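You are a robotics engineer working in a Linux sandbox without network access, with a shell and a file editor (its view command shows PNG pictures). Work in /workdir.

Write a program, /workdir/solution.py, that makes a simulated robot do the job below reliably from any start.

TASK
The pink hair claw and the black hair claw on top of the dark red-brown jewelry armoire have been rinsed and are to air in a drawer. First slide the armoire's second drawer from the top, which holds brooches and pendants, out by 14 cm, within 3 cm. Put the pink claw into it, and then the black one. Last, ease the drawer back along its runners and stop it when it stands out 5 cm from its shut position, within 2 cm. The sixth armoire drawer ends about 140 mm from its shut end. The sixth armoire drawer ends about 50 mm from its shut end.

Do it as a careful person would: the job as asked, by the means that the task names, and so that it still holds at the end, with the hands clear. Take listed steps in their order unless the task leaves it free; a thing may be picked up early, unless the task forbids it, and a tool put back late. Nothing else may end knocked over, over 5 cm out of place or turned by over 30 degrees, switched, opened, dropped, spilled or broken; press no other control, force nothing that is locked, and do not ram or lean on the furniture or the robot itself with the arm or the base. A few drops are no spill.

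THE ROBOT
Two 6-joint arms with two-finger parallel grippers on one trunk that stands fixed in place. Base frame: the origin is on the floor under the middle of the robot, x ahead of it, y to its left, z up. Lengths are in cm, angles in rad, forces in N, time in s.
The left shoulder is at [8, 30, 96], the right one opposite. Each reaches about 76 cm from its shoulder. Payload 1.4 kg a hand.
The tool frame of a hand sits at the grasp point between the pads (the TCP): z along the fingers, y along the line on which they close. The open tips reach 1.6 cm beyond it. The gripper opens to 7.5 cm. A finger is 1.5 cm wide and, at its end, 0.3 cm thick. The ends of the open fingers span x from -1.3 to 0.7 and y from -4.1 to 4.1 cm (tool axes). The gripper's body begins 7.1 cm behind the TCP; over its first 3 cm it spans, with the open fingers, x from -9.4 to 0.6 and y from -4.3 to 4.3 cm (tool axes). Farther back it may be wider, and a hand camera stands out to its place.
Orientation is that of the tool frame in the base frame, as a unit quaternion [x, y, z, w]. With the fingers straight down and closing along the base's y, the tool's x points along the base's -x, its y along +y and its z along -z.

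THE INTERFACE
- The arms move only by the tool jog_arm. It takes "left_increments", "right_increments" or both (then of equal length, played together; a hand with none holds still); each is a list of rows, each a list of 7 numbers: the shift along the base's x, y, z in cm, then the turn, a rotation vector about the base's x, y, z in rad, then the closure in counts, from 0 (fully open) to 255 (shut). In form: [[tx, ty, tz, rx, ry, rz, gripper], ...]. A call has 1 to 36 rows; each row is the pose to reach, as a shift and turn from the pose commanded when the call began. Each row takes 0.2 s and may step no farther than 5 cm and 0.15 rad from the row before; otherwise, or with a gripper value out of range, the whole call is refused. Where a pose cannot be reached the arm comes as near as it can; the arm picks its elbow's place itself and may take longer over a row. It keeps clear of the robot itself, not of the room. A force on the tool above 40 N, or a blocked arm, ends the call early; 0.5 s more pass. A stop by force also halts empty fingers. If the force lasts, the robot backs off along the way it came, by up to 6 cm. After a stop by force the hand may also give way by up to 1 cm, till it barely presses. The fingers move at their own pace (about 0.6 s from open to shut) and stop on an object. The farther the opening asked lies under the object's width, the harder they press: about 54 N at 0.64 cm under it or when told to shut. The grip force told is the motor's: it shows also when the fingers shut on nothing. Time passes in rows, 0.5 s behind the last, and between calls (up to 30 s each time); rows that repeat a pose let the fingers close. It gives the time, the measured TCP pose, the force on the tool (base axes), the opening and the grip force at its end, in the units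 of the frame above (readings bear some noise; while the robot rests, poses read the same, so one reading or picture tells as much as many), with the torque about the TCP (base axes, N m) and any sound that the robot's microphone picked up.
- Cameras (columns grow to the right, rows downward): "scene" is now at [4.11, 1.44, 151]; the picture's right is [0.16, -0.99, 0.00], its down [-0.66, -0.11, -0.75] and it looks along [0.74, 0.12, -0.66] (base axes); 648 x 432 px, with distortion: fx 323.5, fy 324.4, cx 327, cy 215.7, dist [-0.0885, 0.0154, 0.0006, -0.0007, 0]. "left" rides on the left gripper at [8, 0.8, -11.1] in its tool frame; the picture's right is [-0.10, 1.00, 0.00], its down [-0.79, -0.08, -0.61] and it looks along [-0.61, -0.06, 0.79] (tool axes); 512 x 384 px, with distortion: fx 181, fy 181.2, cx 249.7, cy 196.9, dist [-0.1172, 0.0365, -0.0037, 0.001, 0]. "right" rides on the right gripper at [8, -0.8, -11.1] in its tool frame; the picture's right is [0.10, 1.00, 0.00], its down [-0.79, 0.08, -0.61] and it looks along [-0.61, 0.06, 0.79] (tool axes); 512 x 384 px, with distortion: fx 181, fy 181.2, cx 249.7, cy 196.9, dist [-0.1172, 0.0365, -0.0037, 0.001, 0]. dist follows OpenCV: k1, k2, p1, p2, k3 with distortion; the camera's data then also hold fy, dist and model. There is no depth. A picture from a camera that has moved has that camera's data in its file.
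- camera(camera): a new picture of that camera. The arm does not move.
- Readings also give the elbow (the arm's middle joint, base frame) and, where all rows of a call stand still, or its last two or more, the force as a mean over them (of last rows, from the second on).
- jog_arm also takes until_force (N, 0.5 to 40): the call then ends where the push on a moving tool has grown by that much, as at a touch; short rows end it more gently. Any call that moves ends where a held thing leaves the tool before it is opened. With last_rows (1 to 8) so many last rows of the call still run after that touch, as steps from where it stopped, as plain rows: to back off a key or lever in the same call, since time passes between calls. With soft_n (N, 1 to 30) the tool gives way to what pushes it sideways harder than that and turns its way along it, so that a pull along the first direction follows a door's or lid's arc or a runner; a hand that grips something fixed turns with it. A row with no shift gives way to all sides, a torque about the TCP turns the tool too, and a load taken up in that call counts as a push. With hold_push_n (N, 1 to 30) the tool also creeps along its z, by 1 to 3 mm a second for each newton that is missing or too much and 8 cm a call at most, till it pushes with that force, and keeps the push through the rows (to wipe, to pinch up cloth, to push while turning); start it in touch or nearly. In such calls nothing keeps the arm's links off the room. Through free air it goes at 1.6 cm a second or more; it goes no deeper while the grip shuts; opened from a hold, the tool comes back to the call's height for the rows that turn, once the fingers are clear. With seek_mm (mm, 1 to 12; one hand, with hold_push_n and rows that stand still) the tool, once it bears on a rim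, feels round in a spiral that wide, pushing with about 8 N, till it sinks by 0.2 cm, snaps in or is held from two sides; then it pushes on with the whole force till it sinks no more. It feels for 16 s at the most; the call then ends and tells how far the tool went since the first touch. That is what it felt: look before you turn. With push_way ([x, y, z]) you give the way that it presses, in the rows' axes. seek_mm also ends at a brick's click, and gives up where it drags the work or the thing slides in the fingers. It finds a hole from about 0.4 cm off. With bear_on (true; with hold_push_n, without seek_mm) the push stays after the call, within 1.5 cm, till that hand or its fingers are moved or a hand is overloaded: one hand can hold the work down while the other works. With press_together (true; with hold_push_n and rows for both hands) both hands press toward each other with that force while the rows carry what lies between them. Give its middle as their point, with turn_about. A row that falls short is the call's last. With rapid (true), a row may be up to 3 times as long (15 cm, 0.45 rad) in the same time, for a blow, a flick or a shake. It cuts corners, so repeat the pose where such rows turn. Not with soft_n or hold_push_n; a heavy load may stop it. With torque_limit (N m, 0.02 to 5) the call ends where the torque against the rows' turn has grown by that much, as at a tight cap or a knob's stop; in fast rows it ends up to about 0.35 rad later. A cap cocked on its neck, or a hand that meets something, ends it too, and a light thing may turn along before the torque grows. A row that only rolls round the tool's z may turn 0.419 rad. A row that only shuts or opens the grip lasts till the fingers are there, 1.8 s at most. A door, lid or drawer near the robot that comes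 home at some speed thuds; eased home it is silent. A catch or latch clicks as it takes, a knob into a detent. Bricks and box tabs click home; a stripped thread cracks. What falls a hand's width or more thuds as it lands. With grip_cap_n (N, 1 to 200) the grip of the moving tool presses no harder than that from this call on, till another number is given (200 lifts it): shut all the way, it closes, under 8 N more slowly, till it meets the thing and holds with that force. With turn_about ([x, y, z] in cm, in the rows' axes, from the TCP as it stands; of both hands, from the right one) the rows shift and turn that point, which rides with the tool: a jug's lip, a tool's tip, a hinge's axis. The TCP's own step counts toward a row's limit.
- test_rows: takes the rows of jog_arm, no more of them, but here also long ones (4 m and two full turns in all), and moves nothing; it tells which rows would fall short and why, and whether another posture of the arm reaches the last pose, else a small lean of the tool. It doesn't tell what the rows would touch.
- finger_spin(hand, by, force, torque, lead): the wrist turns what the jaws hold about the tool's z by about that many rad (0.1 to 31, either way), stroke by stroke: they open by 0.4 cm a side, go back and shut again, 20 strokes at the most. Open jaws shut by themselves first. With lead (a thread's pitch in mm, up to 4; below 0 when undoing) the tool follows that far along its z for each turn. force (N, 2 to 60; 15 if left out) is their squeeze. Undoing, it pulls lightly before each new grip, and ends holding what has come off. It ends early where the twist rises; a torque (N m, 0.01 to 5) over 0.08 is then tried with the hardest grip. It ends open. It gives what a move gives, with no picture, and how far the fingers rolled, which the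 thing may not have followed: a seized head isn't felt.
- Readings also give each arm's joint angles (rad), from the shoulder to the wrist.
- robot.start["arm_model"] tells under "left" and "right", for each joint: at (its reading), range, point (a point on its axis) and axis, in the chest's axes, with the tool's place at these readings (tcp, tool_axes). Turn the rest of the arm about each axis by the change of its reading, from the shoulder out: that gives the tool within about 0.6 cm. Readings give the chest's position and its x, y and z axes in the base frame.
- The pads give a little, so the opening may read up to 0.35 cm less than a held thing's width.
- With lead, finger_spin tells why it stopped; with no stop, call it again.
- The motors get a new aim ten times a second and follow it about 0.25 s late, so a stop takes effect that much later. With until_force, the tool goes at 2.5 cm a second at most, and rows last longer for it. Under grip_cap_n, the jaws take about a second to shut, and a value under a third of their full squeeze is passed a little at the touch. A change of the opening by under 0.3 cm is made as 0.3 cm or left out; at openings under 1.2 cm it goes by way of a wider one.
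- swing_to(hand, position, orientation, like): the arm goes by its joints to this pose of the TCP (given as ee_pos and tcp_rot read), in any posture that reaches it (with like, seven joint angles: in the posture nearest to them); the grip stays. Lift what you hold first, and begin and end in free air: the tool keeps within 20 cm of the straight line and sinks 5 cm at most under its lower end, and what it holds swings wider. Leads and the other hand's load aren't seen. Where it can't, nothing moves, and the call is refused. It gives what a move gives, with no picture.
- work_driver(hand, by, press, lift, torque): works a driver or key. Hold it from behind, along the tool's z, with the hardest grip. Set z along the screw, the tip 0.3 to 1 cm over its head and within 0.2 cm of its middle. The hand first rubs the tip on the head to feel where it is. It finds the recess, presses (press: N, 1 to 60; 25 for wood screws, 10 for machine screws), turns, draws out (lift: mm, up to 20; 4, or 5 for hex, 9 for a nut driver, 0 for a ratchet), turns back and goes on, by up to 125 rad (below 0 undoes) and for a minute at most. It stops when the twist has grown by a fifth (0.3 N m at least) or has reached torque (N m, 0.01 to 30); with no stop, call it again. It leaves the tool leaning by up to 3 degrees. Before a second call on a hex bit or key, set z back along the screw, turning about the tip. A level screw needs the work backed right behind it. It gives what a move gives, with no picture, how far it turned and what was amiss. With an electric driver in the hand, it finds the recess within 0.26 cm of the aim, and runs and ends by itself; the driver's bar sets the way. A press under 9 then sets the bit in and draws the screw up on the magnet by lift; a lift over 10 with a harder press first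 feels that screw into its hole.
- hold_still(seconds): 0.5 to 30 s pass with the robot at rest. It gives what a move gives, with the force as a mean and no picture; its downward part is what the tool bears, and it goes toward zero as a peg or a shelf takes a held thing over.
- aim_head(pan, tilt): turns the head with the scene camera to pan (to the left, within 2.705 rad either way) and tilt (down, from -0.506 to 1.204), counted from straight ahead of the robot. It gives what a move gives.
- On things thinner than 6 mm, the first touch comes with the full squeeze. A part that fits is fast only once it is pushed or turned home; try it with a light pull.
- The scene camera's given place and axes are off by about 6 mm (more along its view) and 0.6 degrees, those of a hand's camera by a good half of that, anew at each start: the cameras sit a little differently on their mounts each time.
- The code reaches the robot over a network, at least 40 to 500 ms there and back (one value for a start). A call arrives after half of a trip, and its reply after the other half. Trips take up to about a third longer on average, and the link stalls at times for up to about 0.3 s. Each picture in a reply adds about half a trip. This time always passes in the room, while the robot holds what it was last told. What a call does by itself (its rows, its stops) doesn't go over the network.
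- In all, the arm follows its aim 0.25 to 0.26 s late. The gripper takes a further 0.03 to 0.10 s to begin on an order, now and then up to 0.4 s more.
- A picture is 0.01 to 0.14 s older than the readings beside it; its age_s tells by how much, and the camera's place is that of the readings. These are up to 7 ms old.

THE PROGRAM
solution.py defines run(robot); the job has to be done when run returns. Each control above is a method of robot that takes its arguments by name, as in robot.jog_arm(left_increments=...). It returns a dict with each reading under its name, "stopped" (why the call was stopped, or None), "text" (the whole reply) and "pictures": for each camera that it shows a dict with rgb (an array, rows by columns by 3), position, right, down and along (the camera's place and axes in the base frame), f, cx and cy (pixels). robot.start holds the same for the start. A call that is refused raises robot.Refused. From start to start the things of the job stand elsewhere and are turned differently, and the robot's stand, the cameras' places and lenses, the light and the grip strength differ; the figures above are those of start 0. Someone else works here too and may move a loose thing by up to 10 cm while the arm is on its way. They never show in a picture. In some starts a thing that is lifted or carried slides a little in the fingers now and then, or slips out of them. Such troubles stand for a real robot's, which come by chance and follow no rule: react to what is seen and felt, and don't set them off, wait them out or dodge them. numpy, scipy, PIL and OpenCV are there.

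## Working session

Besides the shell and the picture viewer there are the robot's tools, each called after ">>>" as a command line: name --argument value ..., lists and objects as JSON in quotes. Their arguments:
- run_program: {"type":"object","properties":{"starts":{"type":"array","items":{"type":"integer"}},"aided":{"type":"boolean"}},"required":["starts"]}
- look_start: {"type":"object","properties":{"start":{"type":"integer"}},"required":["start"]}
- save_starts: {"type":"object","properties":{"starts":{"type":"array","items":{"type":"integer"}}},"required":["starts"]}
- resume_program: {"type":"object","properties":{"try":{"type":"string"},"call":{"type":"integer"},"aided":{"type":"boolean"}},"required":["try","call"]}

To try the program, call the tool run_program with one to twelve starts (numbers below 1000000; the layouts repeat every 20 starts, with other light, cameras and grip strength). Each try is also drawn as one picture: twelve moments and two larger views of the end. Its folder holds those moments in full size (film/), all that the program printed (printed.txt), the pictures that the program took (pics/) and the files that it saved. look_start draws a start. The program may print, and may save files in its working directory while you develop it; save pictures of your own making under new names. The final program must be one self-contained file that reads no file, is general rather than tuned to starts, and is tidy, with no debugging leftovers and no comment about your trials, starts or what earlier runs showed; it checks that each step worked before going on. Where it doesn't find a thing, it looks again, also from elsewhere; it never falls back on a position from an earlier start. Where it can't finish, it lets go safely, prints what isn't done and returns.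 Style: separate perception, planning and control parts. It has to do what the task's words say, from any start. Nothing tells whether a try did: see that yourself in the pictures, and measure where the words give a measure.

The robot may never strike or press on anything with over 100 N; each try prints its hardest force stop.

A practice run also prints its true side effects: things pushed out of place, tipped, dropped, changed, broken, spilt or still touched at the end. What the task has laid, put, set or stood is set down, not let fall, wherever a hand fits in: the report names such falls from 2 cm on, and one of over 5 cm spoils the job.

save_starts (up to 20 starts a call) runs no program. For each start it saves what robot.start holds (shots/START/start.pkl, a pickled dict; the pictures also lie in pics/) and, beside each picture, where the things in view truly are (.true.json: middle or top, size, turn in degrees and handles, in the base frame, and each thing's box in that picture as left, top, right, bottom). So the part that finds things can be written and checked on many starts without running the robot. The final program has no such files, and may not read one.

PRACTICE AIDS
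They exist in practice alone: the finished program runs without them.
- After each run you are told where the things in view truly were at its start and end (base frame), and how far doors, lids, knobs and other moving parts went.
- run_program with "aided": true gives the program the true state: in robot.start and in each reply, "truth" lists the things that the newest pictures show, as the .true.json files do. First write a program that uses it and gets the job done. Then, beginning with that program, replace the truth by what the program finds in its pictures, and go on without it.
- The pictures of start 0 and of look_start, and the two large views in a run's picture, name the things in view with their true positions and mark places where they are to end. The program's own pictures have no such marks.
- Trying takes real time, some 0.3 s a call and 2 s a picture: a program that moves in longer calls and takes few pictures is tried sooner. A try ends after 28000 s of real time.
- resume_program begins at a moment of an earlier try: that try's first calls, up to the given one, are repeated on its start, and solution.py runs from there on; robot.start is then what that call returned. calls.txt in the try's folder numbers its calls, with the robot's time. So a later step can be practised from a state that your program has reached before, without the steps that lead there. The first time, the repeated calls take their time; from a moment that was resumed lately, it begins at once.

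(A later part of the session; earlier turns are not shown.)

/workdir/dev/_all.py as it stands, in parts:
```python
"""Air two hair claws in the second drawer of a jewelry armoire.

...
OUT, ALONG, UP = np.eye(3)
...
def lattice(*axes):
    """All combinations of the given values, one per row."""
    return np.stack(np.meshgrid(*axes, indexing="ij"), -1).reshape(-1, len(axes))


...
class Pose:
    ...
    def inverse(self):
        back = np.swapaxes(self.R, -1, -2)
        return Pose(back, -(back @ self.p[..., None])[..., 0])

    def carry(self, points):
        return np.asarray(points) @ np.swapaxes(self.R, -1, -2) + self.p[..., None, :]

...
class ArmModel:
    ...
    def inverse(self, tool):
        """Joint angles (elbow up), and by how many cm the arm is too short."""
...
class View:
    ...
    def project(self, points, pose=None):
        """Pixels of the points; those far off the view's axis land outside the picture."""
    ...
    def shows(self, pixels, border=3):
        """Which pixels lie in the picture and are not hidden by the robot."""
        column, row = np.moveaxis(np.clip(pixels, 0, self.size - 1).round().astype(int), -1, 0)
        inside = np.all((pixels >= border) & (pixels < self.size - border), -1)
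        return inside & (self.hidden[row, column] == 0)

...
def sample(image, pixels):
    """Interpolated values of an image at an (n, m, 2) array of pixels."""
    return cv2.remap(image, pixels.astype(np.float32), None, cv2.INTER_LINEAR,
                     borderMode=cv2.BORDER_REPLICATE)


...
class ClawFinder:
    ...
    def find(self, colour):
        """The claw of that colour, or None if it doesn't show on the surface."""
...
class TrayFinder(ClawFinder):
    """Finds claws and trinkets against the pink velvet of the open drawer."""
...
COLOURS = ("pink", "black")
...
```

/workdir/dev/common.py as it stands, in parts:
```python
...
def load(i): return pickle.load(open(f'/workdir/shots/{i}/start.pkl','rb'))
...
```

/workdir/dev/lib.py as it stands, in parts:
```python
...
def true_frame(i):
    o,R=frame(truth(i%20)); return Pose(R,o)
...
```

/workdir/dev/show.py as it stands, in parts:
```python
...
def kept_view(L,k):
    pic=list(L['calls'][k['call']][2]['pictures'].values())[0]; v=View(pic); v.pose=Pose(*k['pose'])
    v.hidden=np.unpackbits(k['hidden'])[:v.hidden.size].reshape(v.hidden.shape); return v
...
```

```bash
cd /workdir; cat dev/t15.py; cat dev/lib.py; grep -n "refined\|take\|found" runs/020_start37/notes.txt | head -20
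```

```text
from t9 import *
ims=[]
for run,calls in eval(sys.argv[1]):
    L=pickle.load(open(f'/workdir/runs/{run}/log.pkl','rb'))
    k0=[k for k in L['kept'] if k['kind']=='scene'][0]; wood=TopFinder(kept_view(L,k0)).wood
    for c in calls:
        k=[k for k in L['kept'] if k['call']==c-1 and k['kind']=='claw'][-1]; v=kept_view(L,k); claw=Claw(**k['claw'])
        f=TopFinder(v,wood); s=2.5; col=k['colour']
        im=cv2.resize(gamma(v.rgb[:,:,::-1],.8),None,fx=s,fy=s); claw2=f.refine(col,claw,1.5)
        e=np.dstack([f.maps[col][...,0]+.4*f.maps[col][...,1],f.maps[col][...,1]*.25,0*v.light]); e=cv2.resize((e*255).clip(0,255).astype(np.uint8),None,fx=s,fy=s)
        claw_lines(e,v,claw2,s); m=v.project(claw.spot[None]+1.5*UP)[0]*s
        print(run,c,col,'eye',v.pose.p.round(1),'claw',claw.spot.round(1),'match',round(claw2.match,2),round(claw2.shown,2),'wood',wood.round(2),f.wood.round(2))
        ims+=[cv2.getRectSubPix(x,(400,300),tuple(map(float,m))) for x in (im,e)]
tile(ims,4)
import glob,sys
sys.path.insert(0,'/workdir/dev')
_src=''.join(open(f).read() for f in sorted(glob.glob('/workdir/src/[0-9]*.py')))+open('/workdir/dev/devtools.py').read()
exec(compile(_src,'/workdir/dev/_all.py','exec')); open('/workdir/dev/_all.py','w').write(_src)
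from common import load,truth,frame,runlog,gamma,grid
import pickle,time
def true_frame(i):
    o,R=frame(truth(i%20)); return Pose(R,o)
def overlay(view,fitter,fit,s=2,g=.7):
    im=cv2.resize(gamma(view.rgb[:,:,::-1],g),None,fx=s,fy=s,interpolation=cv2.INTER_CUBIC)
    px,n,_=fitter._lay_out(fit)
    for p in px: cv2.circle(im,tuple(int(x) for x in ((p+.5)*s-.5)*8),8,(0,255,0),-1,cv2.LINE_AA,3)
    return im
def tile(ims,cols,name='a'):
    ims=list(ims)
    while len(ims)%cols: ims.append(ims[0]*0)
    cv2.imwrite(f'/workdir/view/{name}.png',np.vstack([np.hstack(ims[j:j+cols]) for j in range(0,len(ims),cols)]))
11:[4]   found pink [(array([ -5.9,  -9.8, 103.1]), -0.4, 'upright', 0.74, 1.0), (array([-25. , -12.8, 103.1]), 3.54, 'upright', 0.23, 1.0)]
14:[4]   found black [(array([-12.6,  13.9, 103.1]), 1.93, 'upright', 0.79, 1.0), (array([-33.5, -17.1, 103.1]), 6.27, 'on its side', 0.19, 0.58)]
43:[24]   found pink [(array([ -6.7, -10.5, 103.1]), 2.4, 'on its side', 0.79, 1.0), (array([-24.7, -12.7, 103.1]), 3.53, 'upright', 0.24, 1.0)]
46:[24]   found black [(array([-12.5,  14. , 103.1]), 1.93, 'upright', 0.8, 1.0), (array([-33.5, -17.1, 103.1]), 6.3, 'on its side', 0.22, 0.57)]
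52:[27] refined [ 0.2  -0.17  0.19] 4.84 0.15 1.00
53:[27] take r c3.9 r0.6 s0.11 p71 az-128 y-0 at[ -5.9  -9.8 104.7]
57:[29] refined [-0.01  0.01  0.24] 0.78 0.19 1.00
60:[31] refined [-0.03  0.18  0.63] 4.69 0.22 1.00
86:[51]   found pink [(array([ 2.3,  4.2, 84.1]), 1.59, 'upright', 0.96, 1.0)]
92:[53]   found black [(array([-12.5,  14. , 103.1]), 1.93, 'upright', 0.79, 1.0), (array([-33.6, -17.1, 103.1]), 6.27, 'on its side', 0.22, 0.56)]
98:[56] refined [0.01 0.05 0.02] -1.00 0.86 1.00
99:[56] take r c1.9 r0.6 s0.12 p45 az-161 y-0 at[-11.8  14.3 105.2]
103:[58] refined [-0.01 -0.03  0.03] 0.11 0.83 1.00
107:[61] refined [ 0.01 -0.02  0.  ] 0.62 0.84 1.00
130:[78]   found pink [(array([ 2.3,  4. , 84.1]), 1.64, 'upright', 0.88, 1.0)]
132:[78]   found black [(array([ 1.3, -4.4, 84.1]), 1.13, 'upright', 0.69, 1.0)]
```

```bash
cd /workdir; python3 - <<'E'
import glob,re,numpy as np
for d in sorted(glob.glob('runs/01[689]*')+glob.glob('runs/020*')):
    N=open(d+'/notes.txt').read().splitlines()
    for i,l in enumerate(N):
        if '  found' in l:
            c=re.findall(r"array\(\[(.*?)\]\), (\S+), '(.*?)', (\S+), (\S+)\)",l)
            if not c: print(d[5:],l[:30],'none'); continue
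            k=max(range(len(c)),key=lambda k:float(c[k][3])); b=c[k]
            if b[2]!='upright' or float(b[3])<.6: print(d[5:],l[:22],b,N[i-len(c)+k].split('rests')[-1])
E
```

```text
018_start24 [4]   found black [(ar (' -8.9,   4.4, 103.1', '1.79', 'upright', '0.59', '1.0')  [('right', 7.0, 0.59), (' side', 6.5, 0.61), (' down', 5.4, 0.52)]
018_start24 [52]   found black [(a (' -8.8,   4.5, 103.1', '1.86', 'upright', '0.59', '1.0')  [('right', 7.0, 0.59), (' side', 6.7, 0.62), (' down', 5.4, 0.49)]
018_start24 [72]   found black [(a (' -8.9,   4.5, 103.1', '1.84', 'upright', '0.59', '1.0')  [('right', 7.0, 0.59), (' side', 6.4, 0.59), (' down', 5.1, 0.46)]
020_start30 [45]   found pink [(ar (' 3.7, -4.6, 84.1', '3.24', 'upright', '0.48', '1.0')  [('right', 5.8, 0.48), (' side', 4.0, 0.4), (' down', 3.5, 0.34), ('s end', 3.4, 0.39), ('aning', 3.9, 0.39)]
020_start30 [74]   found pink [(ar (' 3.7, -4.5, 84.1', '0.09', 'upright', '0.38', '1.0')  [('right', 4.7, 0.38), (' side', 3.2, 0.32), (' down', 2.6, 0.25), ('s end', 3.0, 0.36), ('aning', 2.9, 0.29)]
020_start37 [24]   found pink [(ar (' -6.7, -10.5, 103.1', '2.4', 'on its side', '0.79', '1.0')  [('right', 8.7, 0.72), (' side', 9.6, 0.79), (' down', 8.1, 0.71)]
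```

```bash
cd /workdir/dev; export OMP_NUM_THREADS=1 OPENBLAS_NUM_THREADS=1; python3 t15.py "[('020_start37',(27,31)),('019_start34',(33,38)),('019_start41',(54,57))]" 2>&1 | tail; grep -n refined ../runs/019_start34/notes.txt ../runs/019_start41/notes.txt ../runs/020_start35/notes.txt
```

```text
020_start37 27 pink eye [  6.6   5.9 104.7] claw [ -6.5 -10.6 103.3] match 0.16 1.0 wood [ 4.36  0.59 -0.23] [ 4.68  0.43 -0.15]
020_start37 31 pink eye [  3.3   4.3 101.4] claw [ -6.5 -10.4 104. ] match 0.27 1.0 wood [ 4.36  0.59 -0.23] [ 4.2   0.52 -0.19]
Traceback (most recent call last):
  File "/workdir/dev/t15.py", line 7, in <module>
    k=[k for k in L['kept'] if k['call']==c-1 and k['kind']=='claw'][-1]; v=kept_view(L,k); claw=Claw(**k['claw'])
      ~~~~~~~~~~~~~~~~~~~~~~~~~~~~~~~~~~~~~~~~~~~~~~~~~~~~~~~~~~~~~~^^^^
IndexError: list index out of range
../runs/019_start34/notes.txt:53:[28] refined [ 0.64 -0.18 -0.23] 1.56 0.61 1.00
../runs/019_start34/notes.txt:58:[30] refined [-0.01 -0.04 -0.02] 0.21 0.31 1.00
../runs/019_start34/notes.txt:64:[35] refined [-0.04  0.03 -0.01] 0.27 0.16 1.00
../runs/019_start34/notes.txt:100:[58] refined [-0.09 -0.09 -0.03] -3.14 0.83 1.00
../runs/019_start34/notes.txt:105:[60] refined [-0.    0.09 -0.12] -2.77 0.69 1.00
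../runs/019_start34/notes.txt:111:[65] refined [ 0.02 -0.04  0.03] -0.77 0.77 1.00
../runs/019_start41/notes.txt:53:[27] refined [ 0.5  -0.02 -0.13] 13.16 0.66 1.00
../runs/019_start41/notes.txt:58:[29] refined [-0.07 -0.46 -0.21] 4.04 0.62 1.00
../runs/019_start41/notes.txt:61:[31] refined [-0.01  0.21 -0.19] -0.79 0.48 1.00
../runs/019_start41/notes.txt:94:[50] refined [-0.25 -0.13 -0.03] -2.37 0.31 1.00
../runs/019_start41/notes.txt:99:[52] refined [-0.11 -0.8  -0.05] -1.59 0.12 1.00
../runs/019_start41/notes.txt:102:[54] refined [-0.17 -0.75 -0.11] -2.30 0.16 1.00
../runs/020_start35/notes.txt:52:[27] refined [-0.01 -0.44 -0.2 ] 6.75 0.64 1.00
../runs/020_start35/notes.txt:57:[29] refined [ 0.03  0.17 -0.22] 1.38 0.35 1.00
../runs/020_start35/notes.txt:63:[34] refined [ 0.03 -0.24 -0.  ] 4.28 0.26 1.00
../runs/020_start35/notes.txt:99:[57] refined [-0.04  0.13 -0.04] 3.54 0.74 1.00
../runs/020_start35/notes.txt:104:[59] refined [-0.02 -0.   -0.02] 1.08 0.73 1.00
../runs/020_start35/notes.txt:107:[61] refined [ 0.07  0.03 -0.09] 0.36 0.79 1.00
```

```bash
cd /workdir/dev; export OMP_NUM_THREADS=1 OPENBLAS_NUM_THREADS=1; python3 t15.py "[('020_start37',(27,31)),('019_start34',(30,35)),('019_start41',(52,54)),('020_start35',(29,34))]" 2>&1 | tail; grep -n "found\|look" ../runs/020_start30/notes.txt | cut -c1-200
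```

```text
020_start37 27 pink eye [  6.6   5.9 104.7] claw [ -6.5 -10.6 103.3] match 0.16 1.0 wood [ 4.36  0.59 -0.23] [ 4.68  0.43 -0.15]
020_start37 31 pink eye [  3.3   4.3 101.4] claw [ -6.5 -10.4 104. ] match 0.27 1.0 wood [ 4.36  0.59 -0.23] [ 4.2   0.52 -0.19]
019_start34 30 pink eye [ 10.8  -9.6 103. ] claw [ -7.7 -15.9 103.1] match 0.31 1.0 wood [ 4.68  0.58 -0.22] [ 4.68  0.58 -0.22]
019_start34 35 pink eye [  8.6 -10.3 102.6] claw [ -7.7 -15.9 103.1] match 0.19 1.0 wood [ 4.68  0.58 -0.22] [ 4.77  0.48 -0.18]
019_start41 52 black eye [ 13.8  10.4 104.2] claw [ -5.8  11.3 103.1] match 0.12 1.0 wood [ 4.42  0.58 -0.22] [ 4.79  0.39 -0.17]
019_start41 54 black eye [ 11.9  10.5 104.2] claw [ -5.8  11.4 103. ] match 0.17 1.0 wood [ 4.42  0.58 -0.22] [ 4.77  0.39 -0.17]
020_start35 29 pink eye [ 12.8  -1.2 105.6] claw [ -8.4  -1.4 102.9] match 0.38 1.0 wood [ 4.32  0.59 -0.27] [ 4.76  0.4  -0.17]
020_start35 34 pink eye [  9.6  -0.1 104.8] claw [ -8.3  -1.6 102.9] match 0.26 1.0 wood [ 4.32  0.59 -0.27] [ 4.6   0.41 -0.13]
11:[4]   found pink [(array([ -4.7, -18.5, 103.1]), 3.22, 'upright', 0.92, 1.0), (array([-24.7, -12.6, 103.1]), 3.44, 'upright', 0.21, 1.0)]
14:[4]   found black [(array([ -9.6,  15.9, 103.1]), -0.34, 'upright', 0.79, 1.0), (array([-33.6, -16.1, 103.1]), 6.23, 'on its side', 0.24, 0.56)]
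34:[20] look l c6.2 r6.0 s0.25 p23 az124 y-10 at[  9.4  -3.9 103.1]
43:[24]   found pink [(array([ -4.6, -18.4, 103.1]), 3.22, 'upright', 0.92, 1.0), (array([-24.7, -12.6, 103.1]), 3.48, 'upright', 0.23, 1.0)]
46:[24]   found black [(array([ -9.6,  15.9, 103.1]), -0.33, 'upright', 0.79, 1.0), (array([-33.5, -16. , 103.1]), 6.2, 'on its side', 0.28, 0.56)]
75:[43] look l c6.5 r5.7 s0.30 p18 az154 y-14 at[  8.9   0.1 104.2]
80:[45]   found pink [(array([ 3.7, -4.6, 84.1]), 3.24, 'upright', 0.48, 1.0)]
81:[45] look r c42.9 r2.3 s0.02 p29 az-120 y28 at[10.3 12.1 97.8]
88:[48]   found pink [(array([ 3.9, -4.7, 84.1]), 0.12, 'upright', 0.97, 1.0)]
94:[50]   found black [(array([ -9.6,  15.9, 103.1]), -0.33, 'upright', 0.78, 1.0), (array([-33. , -16.2, 103.1]), 3.52, 'upright', 0.25, 0.65)]
126:[72] look l c6.6 r5.8 s0.32 p18 az150 y-14 at[  9.    0.2 103.1]
131:[74]   found pink [(array([ 3.7, -4.5, 84.1]), 0.09, 'upright', 0.38, 1.0)]
133:[74]   found black [(array([ 1.5,  4.9, 84.1]), 3.2, 'upright', 0.74, 1.0)]
```

View /workdir/view/a.png

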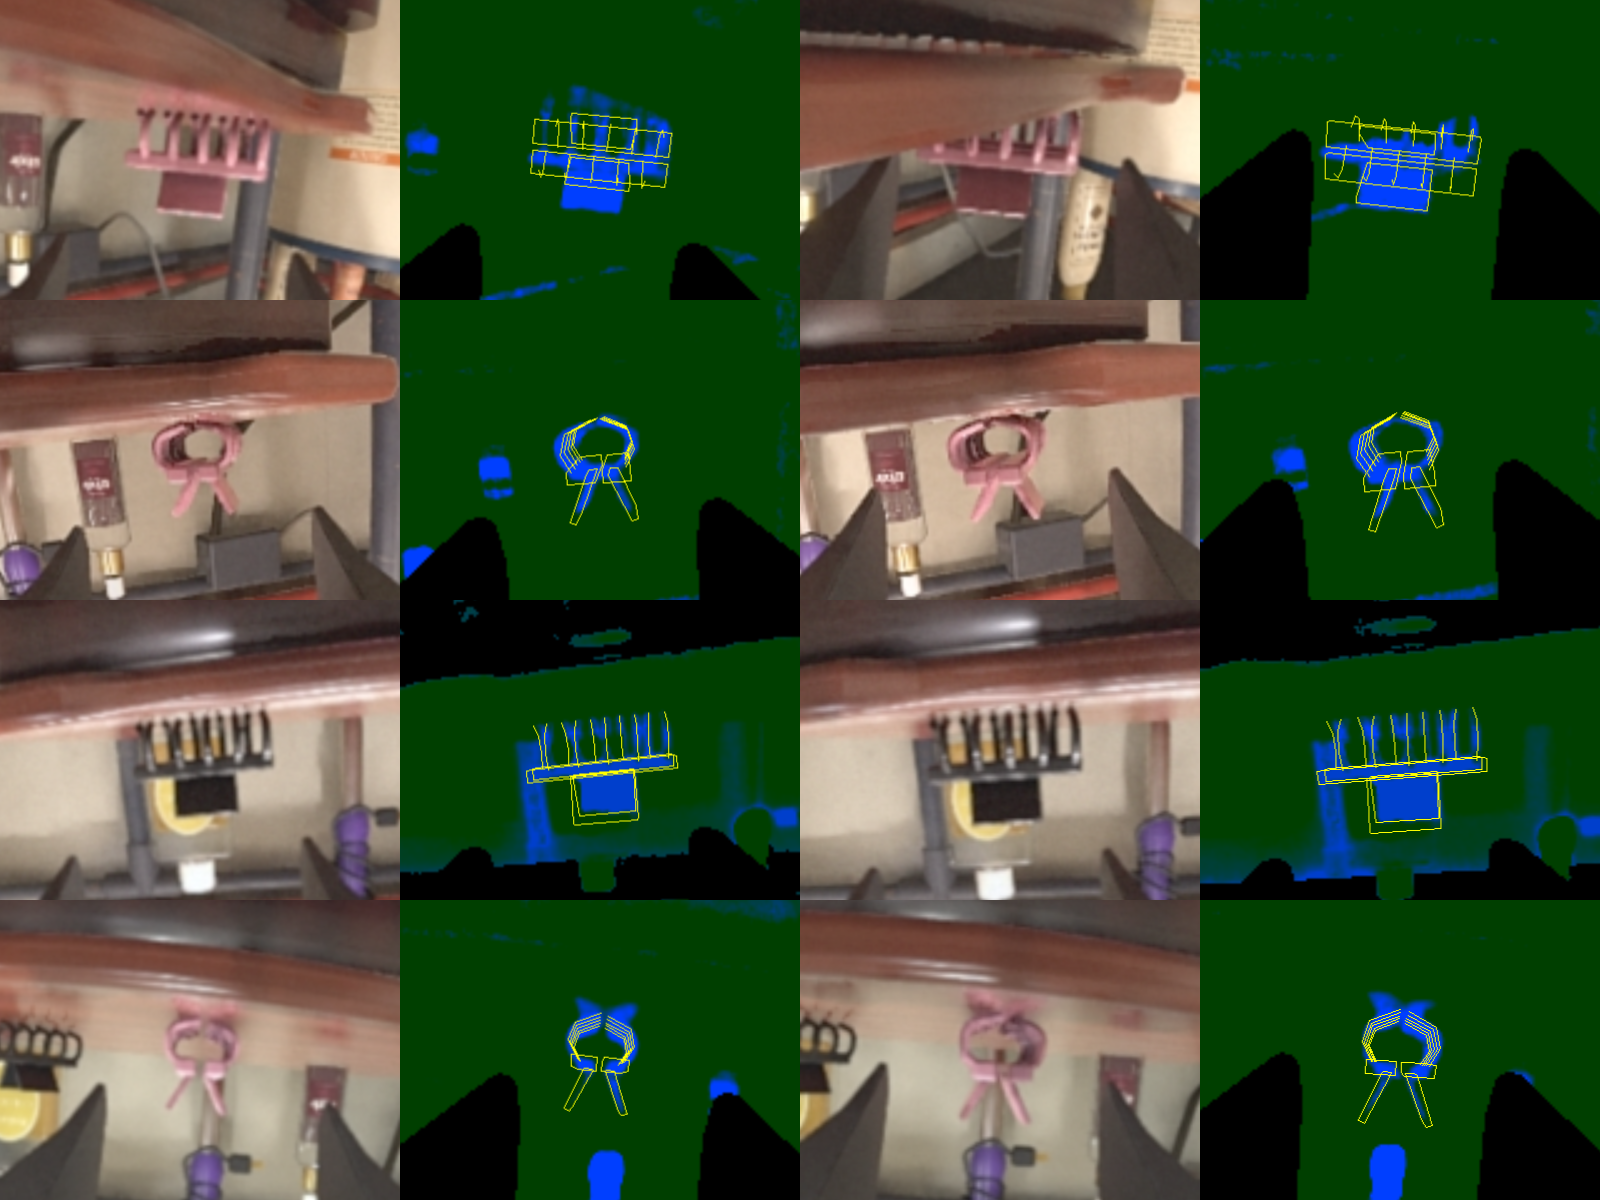

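```bash
cd /workdir/dev; cat t9.py | head -40; cat t10.py
```

```text
from lib import *
from show import *
def fit_pic(pic,L,side,gap,opening):
    loc=Locator(L['start']); loc.discover(loc.scene_view(L['start']['pictures']['scene'],{s:read_tool(L['start'],s) for s in SIDES}))
    v=loc.hand_view(pic,side,gap); o=loc.fit_hand_view(v,side,opening,.3); return v,o
def claw_lines(im,v,c,s):
    C=c.pose
    cv2.polylines(im,((v.project(C.carry(CLAW_TEETH.reshape(-1,3)))+.5)*s).astype(np.int32).reshape(-1,4,2),False,(0,255,255),1)
    for p in CLAW_BARS+CLAW_WINGS: cv2.polylines(im,[cv2.convexHull(((v.project(C.carry(p))+.5)*s).astype(np.int32))],True,(0,255,255),1)
def panels(v,f,s=1.5):
    im=cv2.resize(v.rgb[:,:,::-1].astype(np.uint8),None,fx=s,fy=s)
    for c in COLOURS:
        k=f.find(c)
        if k: claw_lines(im,v,k,s)
    if hasattr(f,'trinkets'):
        for p in v.project(np.c_[f.trinkets(),np.full(len(f.trinkets()),TRAY_Z+.4)]) if len(f.trinkets()) else []: cv2.circle(im,tuple((p*s).astype(int)),1,(0,255,0))
    e=np.dstack([f.maps['black'][...,0]+.4*f.maps['black'][...,1],f.maps['pink'][...,1]*.25,f.maps['pink'][...,0]+.4*f.maps['pink'][...,1]])
    return [im,cv2.resize((e*255).clip(0,255).astype(np.uint8),None,fx=s,fy=s)]
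if __name__=='__main__':
    import json
    L=pickle.load(open('/workdir/runs/008_start13/log.pkl','rb'))
    f='/workdir/runs/009_start13/pics/051_right'
    pic=json.load(open(f+'.json')); pic['rgb']=cv2.imread(f+'.png')[:,:,::-1]
    v,o=fit_pic(pic,L,'right',0,15.2); print(o)
    ims=panels(v,TrayFinder(v,o))
    L=pickle.load(open('/workdir/runs/008_start10/log.pkl','rb'))
    k=[k for k in L['kept'] if k['call']==70][0]; v=kept_view(L,k)
    ims+=panels(v,TrayFinder(v,15.7))
    tile(ims,2); print('\n'.join(LINES))
from t9 import *
ims=[]
for run,calls in eval(sys.argv[1]):
    L=pickle.load(open(f'/workdir/runs/{run}/log.pkl','rb'))
    for c in calls:
        ks=[k for k in L['kept'] if k['call']==c-1]; k=ks[-1]; v=kept_view(L,k)
        o=k['opening'] if 'opening' in k else ks[0]['fit']['opening']
        f=TrayFinder(v,o); p=panels(v,f,2.2)
        m=v.project(np.array([[3.,0,TRAY_Z+2]]))[0]*2.2
        ims+=[cv2.getRectSubPix(x,(700,400),tuple(map(float,m))) for x in p]
tile(ims,2); print('\n'.join(LINES))
```

```bash
cd /workdir/dev; export OMP_NUM_THREADS=1 OPENBLAS_NUM_THREADS=1; python3 t10.py "[('020_start30',(45,48,74))]" 2>&1 | cut -c1-200
```

```text
[0]    rests [('right', 5.8, 0.48), (' side', 4.0, 0.4), (' down', 3.5, 0.34), ('s end', 3.4, 0.39), ('aning', 3.9, 0.39)]
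[0]   found pink [(array([ 3.7, -4.6, 84.1]), 3.24, 'upright', 0.48, 1.0)]
[0]   found black []
[0]    rests [('right', 12.6, 0.97), (' side', 10.7, 0.88), (' down', 7.9, 0.76), ('s end', 8.2, 0.84), ('aning', 7.0, 0.75)]
[0]   found pink [(array([ 3.9, -4.7, 84.1]), 0.12, 'upright', 0.97, 1.0)]
[0]   found black []
[0]    rests [('right', 4.7, 0.38), (' side', 3.2, 0.32), (' down', 2.6, 0.25), ('s end', 3.0, 0.36), ('aning', 2.9, 0.29)]
[0]   found pink [(array([ 3.7, -4.5, 84.1]), 0.09, 'upright', 0.38, 1.0)]
[0]    rests [('right', 8.4, 0.74), (' side', 4.3, 0.45), (' down', 5.7, 0.67), ('s end', 6.1, 0.76), ('aning', 5.8, 0.67)]
[0]   found black [(array([ 1.5,  4.9, 84.1]), 3.2, 'upright', 0.74, 1.0)]
```

View /workdir/view/a.png

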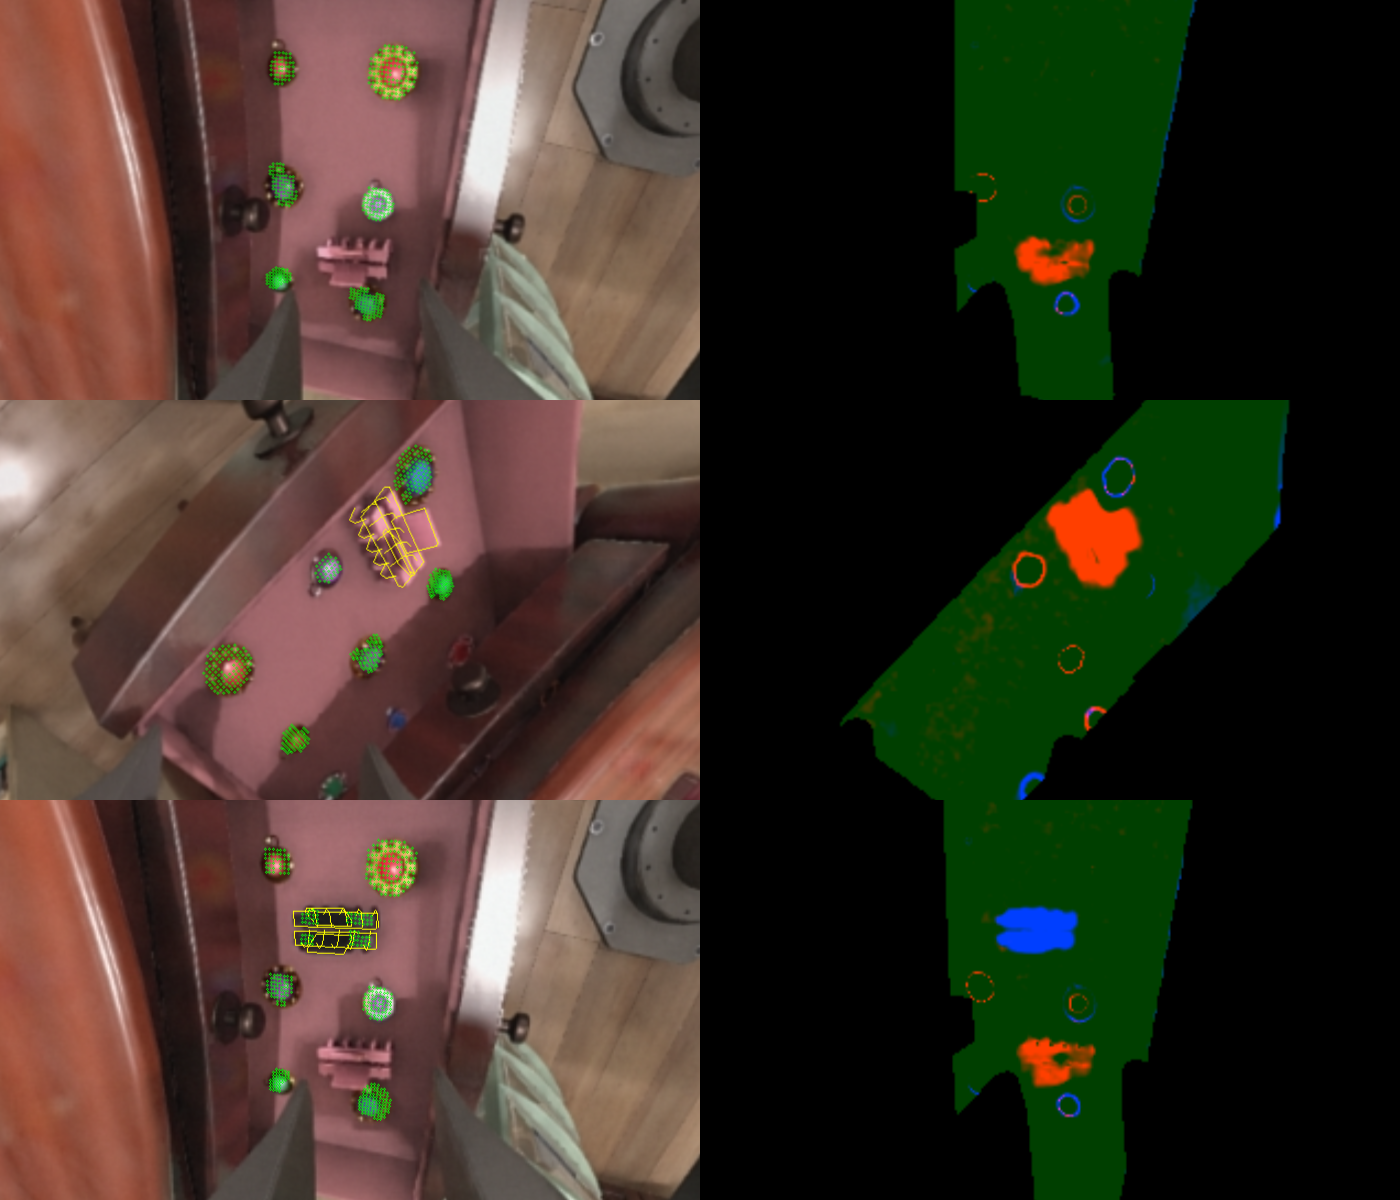

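```bash
cd /workdir/dev; export OMP_NUM_THREADS=1 OPENBLAS_NUM_THREADS=1; nproc; cat > t16.py <<'E'
from t9 import *
import glob
from multiprocessing import Pool
def one(d):
    out=[]
    try: L=pickle.load(open(d+'/log.pkl','rb'))
    except Exception: return out
    i=int(d.split('start')[1]); T=true_frame(i).inverse()
    for k in L['kept']:
        if k['kind']!='tray': continue
        v=kept_view(L,k); f=TrayFinder(v,k['opening']); f.ENOUGH_MATCH={'pink':-9,'black':-9}
        tr=L['calls'][k['call']][2].get('truth',[])
        for c in COLOURS:
            jaw=[T.carry([t['centre']])[0] for t in tr if t['name'].startswith(c+' hair claw')]
            jaw=[j for j in jaw if 83<j[2]<92]
            s=f.find(c)
            near=bool(s and jaw and np.linalg.norm(s.spot[:2]-jaw[0][:2])<3.5)
            out.append((c,'hit' if near else 'MISS' if jaw else 'none',round(s.match,2) if s else None,d.split('/')[-1],k['call']+1))
    return out
if __name__=='__main__':
    R=sum(Pool(4).map(one,sorted(sum((glob.glob(f'/workdir/runs/{p}*') for p in sys.argv[1:]),[]))),[])
    for c in COLOURS:
        for kind in ('hit','MISS','none'):
            r=[x for x in R if x[:2]==(c,kind)]; n=len(r); r=[x[2:] for x in r if x[2] is not None or kind=='MISS']
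            r.sort(key=lambda x:(x[0] or -9)*(1 if kind=='hit' else -1)); print(c,kind,n,r[:7])
E
time python3 t16.py 012 013 014 015 016 017 018 019 020
```

```text
1
pink hit 55 [(0.38, '020_start30', 74), (0.48, '020_start30', 45), (0.68, '013_start10', 86), (0.68, '013_start10', 103), (0.7, '013_start10', 45), (0.7, '014_start10', 45), (0.79, '012_start13', 72)]
pink MISS 0 []
pink none 25 []
black hit 27 [(0.48, '013_start10', 103), (0.56, '013_start10', 86), (0.64, '014_start10', 115), (0.65, '019_start28', 70), (0.66, '015_start13', 54), (0.66, '020_start38', 74), (0.68, '019_start34', 84)]
black MISS 0 []
black none 53 []
real	0m38.432s
user	1m9.114s
sys	0m4.721s
```

```bash
cd /workdir/dev; export OMP_NUM_THREADS=1 OPENBLAS_NUM_THREADS=1; cat > t17.py <<'E'
from t9 import *
import glob
def chartmax(f,colour):
    us, vs = (np.arange(low - 5, high + 5, 0.5) for low, high in zip(f.low[:2], f.high[:2]))
    places = lattice(us, vs, [f.low[2]]).reshape(len(us), len(vs), 3)
    pixels = f.view.project(places + 1.6 * UP)
    chart = sample(f.maps[colour], pixels)[..., 0] * f.view.shows(pixels)
    chart = cv2.GaussianBlur(chart, (0, 0), 2.5) - 0.3 * cv2.GaussianBlur(chart + 0.4, (0, 0), 9)
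    chart[np.any((places < f.low) | (places > f.high), -1)] = -1
    return chart.max()
R=[]
for d in sorted(sum((glob.glob(f'/workdir/runs/{p}*') for p in sys.argv[1:]),[])):
    try: L=pickle.load(open(d+'/log.pkl','rb'))
    except Exception: continue
    T=true_frame(int(d.split('start')[1])).inverse()
    for k in L['kept']:
        if k['kind']!='tray': continue
        v=kept_view(L,k); f=TrayFinder(v,k['opening']); tr=L['calls'][k['call']][2].get('truth',[])
        for c in COLOURS:
            jaw=[j for j in (T.carry([t['centre']])[0] for t in tr if t['name'].startswith(c+' hair claw')) if 83<j[2]<92]
            m=f.maps[c]; R.append((c,bool(jaw),round(float(chartmax(f,c)),2),d.split('/')[-1],k['call']+1))
for c in COLOURS:
    for there in (True,False):
        print(c,there,sorted([x[2:] for x in R if x[:2]==(c,there)],reverse=not there)[:6])
E
python3 t17.py 012 013 014 015 016 017 018 019 020
```

```text
pink True [(0.17, '020_start30', 74), (0.19, '020_start30', 45), (0.3, '016_start2', 47), (0.33, '014_start10', 45), (0.33, '019_start28', 46), (0.34, '012_start13', 72)]
pink False [(-0.08, '020_start39', 22), (-0.08, '020_start38', 22), (-0.08, '020_start36', 22), (-0.08, '020_start30', 22), (-0.08, '019_start27', 22), (-0.08, '016_start2', 22)]
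black True [(0.19, '013_start10', 86), (0.19, '020_start35', 75), (0.24, '013_start10', 103), (0.24, '020_start39', 72), (0.28, '020_start30', 74), (0.28, '020_start38', 74)]
black False [(-0.08, '020_start39', 22), (-0.08, '020_start38', 22), (-0.08, '020_start36', 49), (-0.08, '020_start36', 22), (-0.08, '020_start30', 22), (-0.08, '019_start27', 22)]
```

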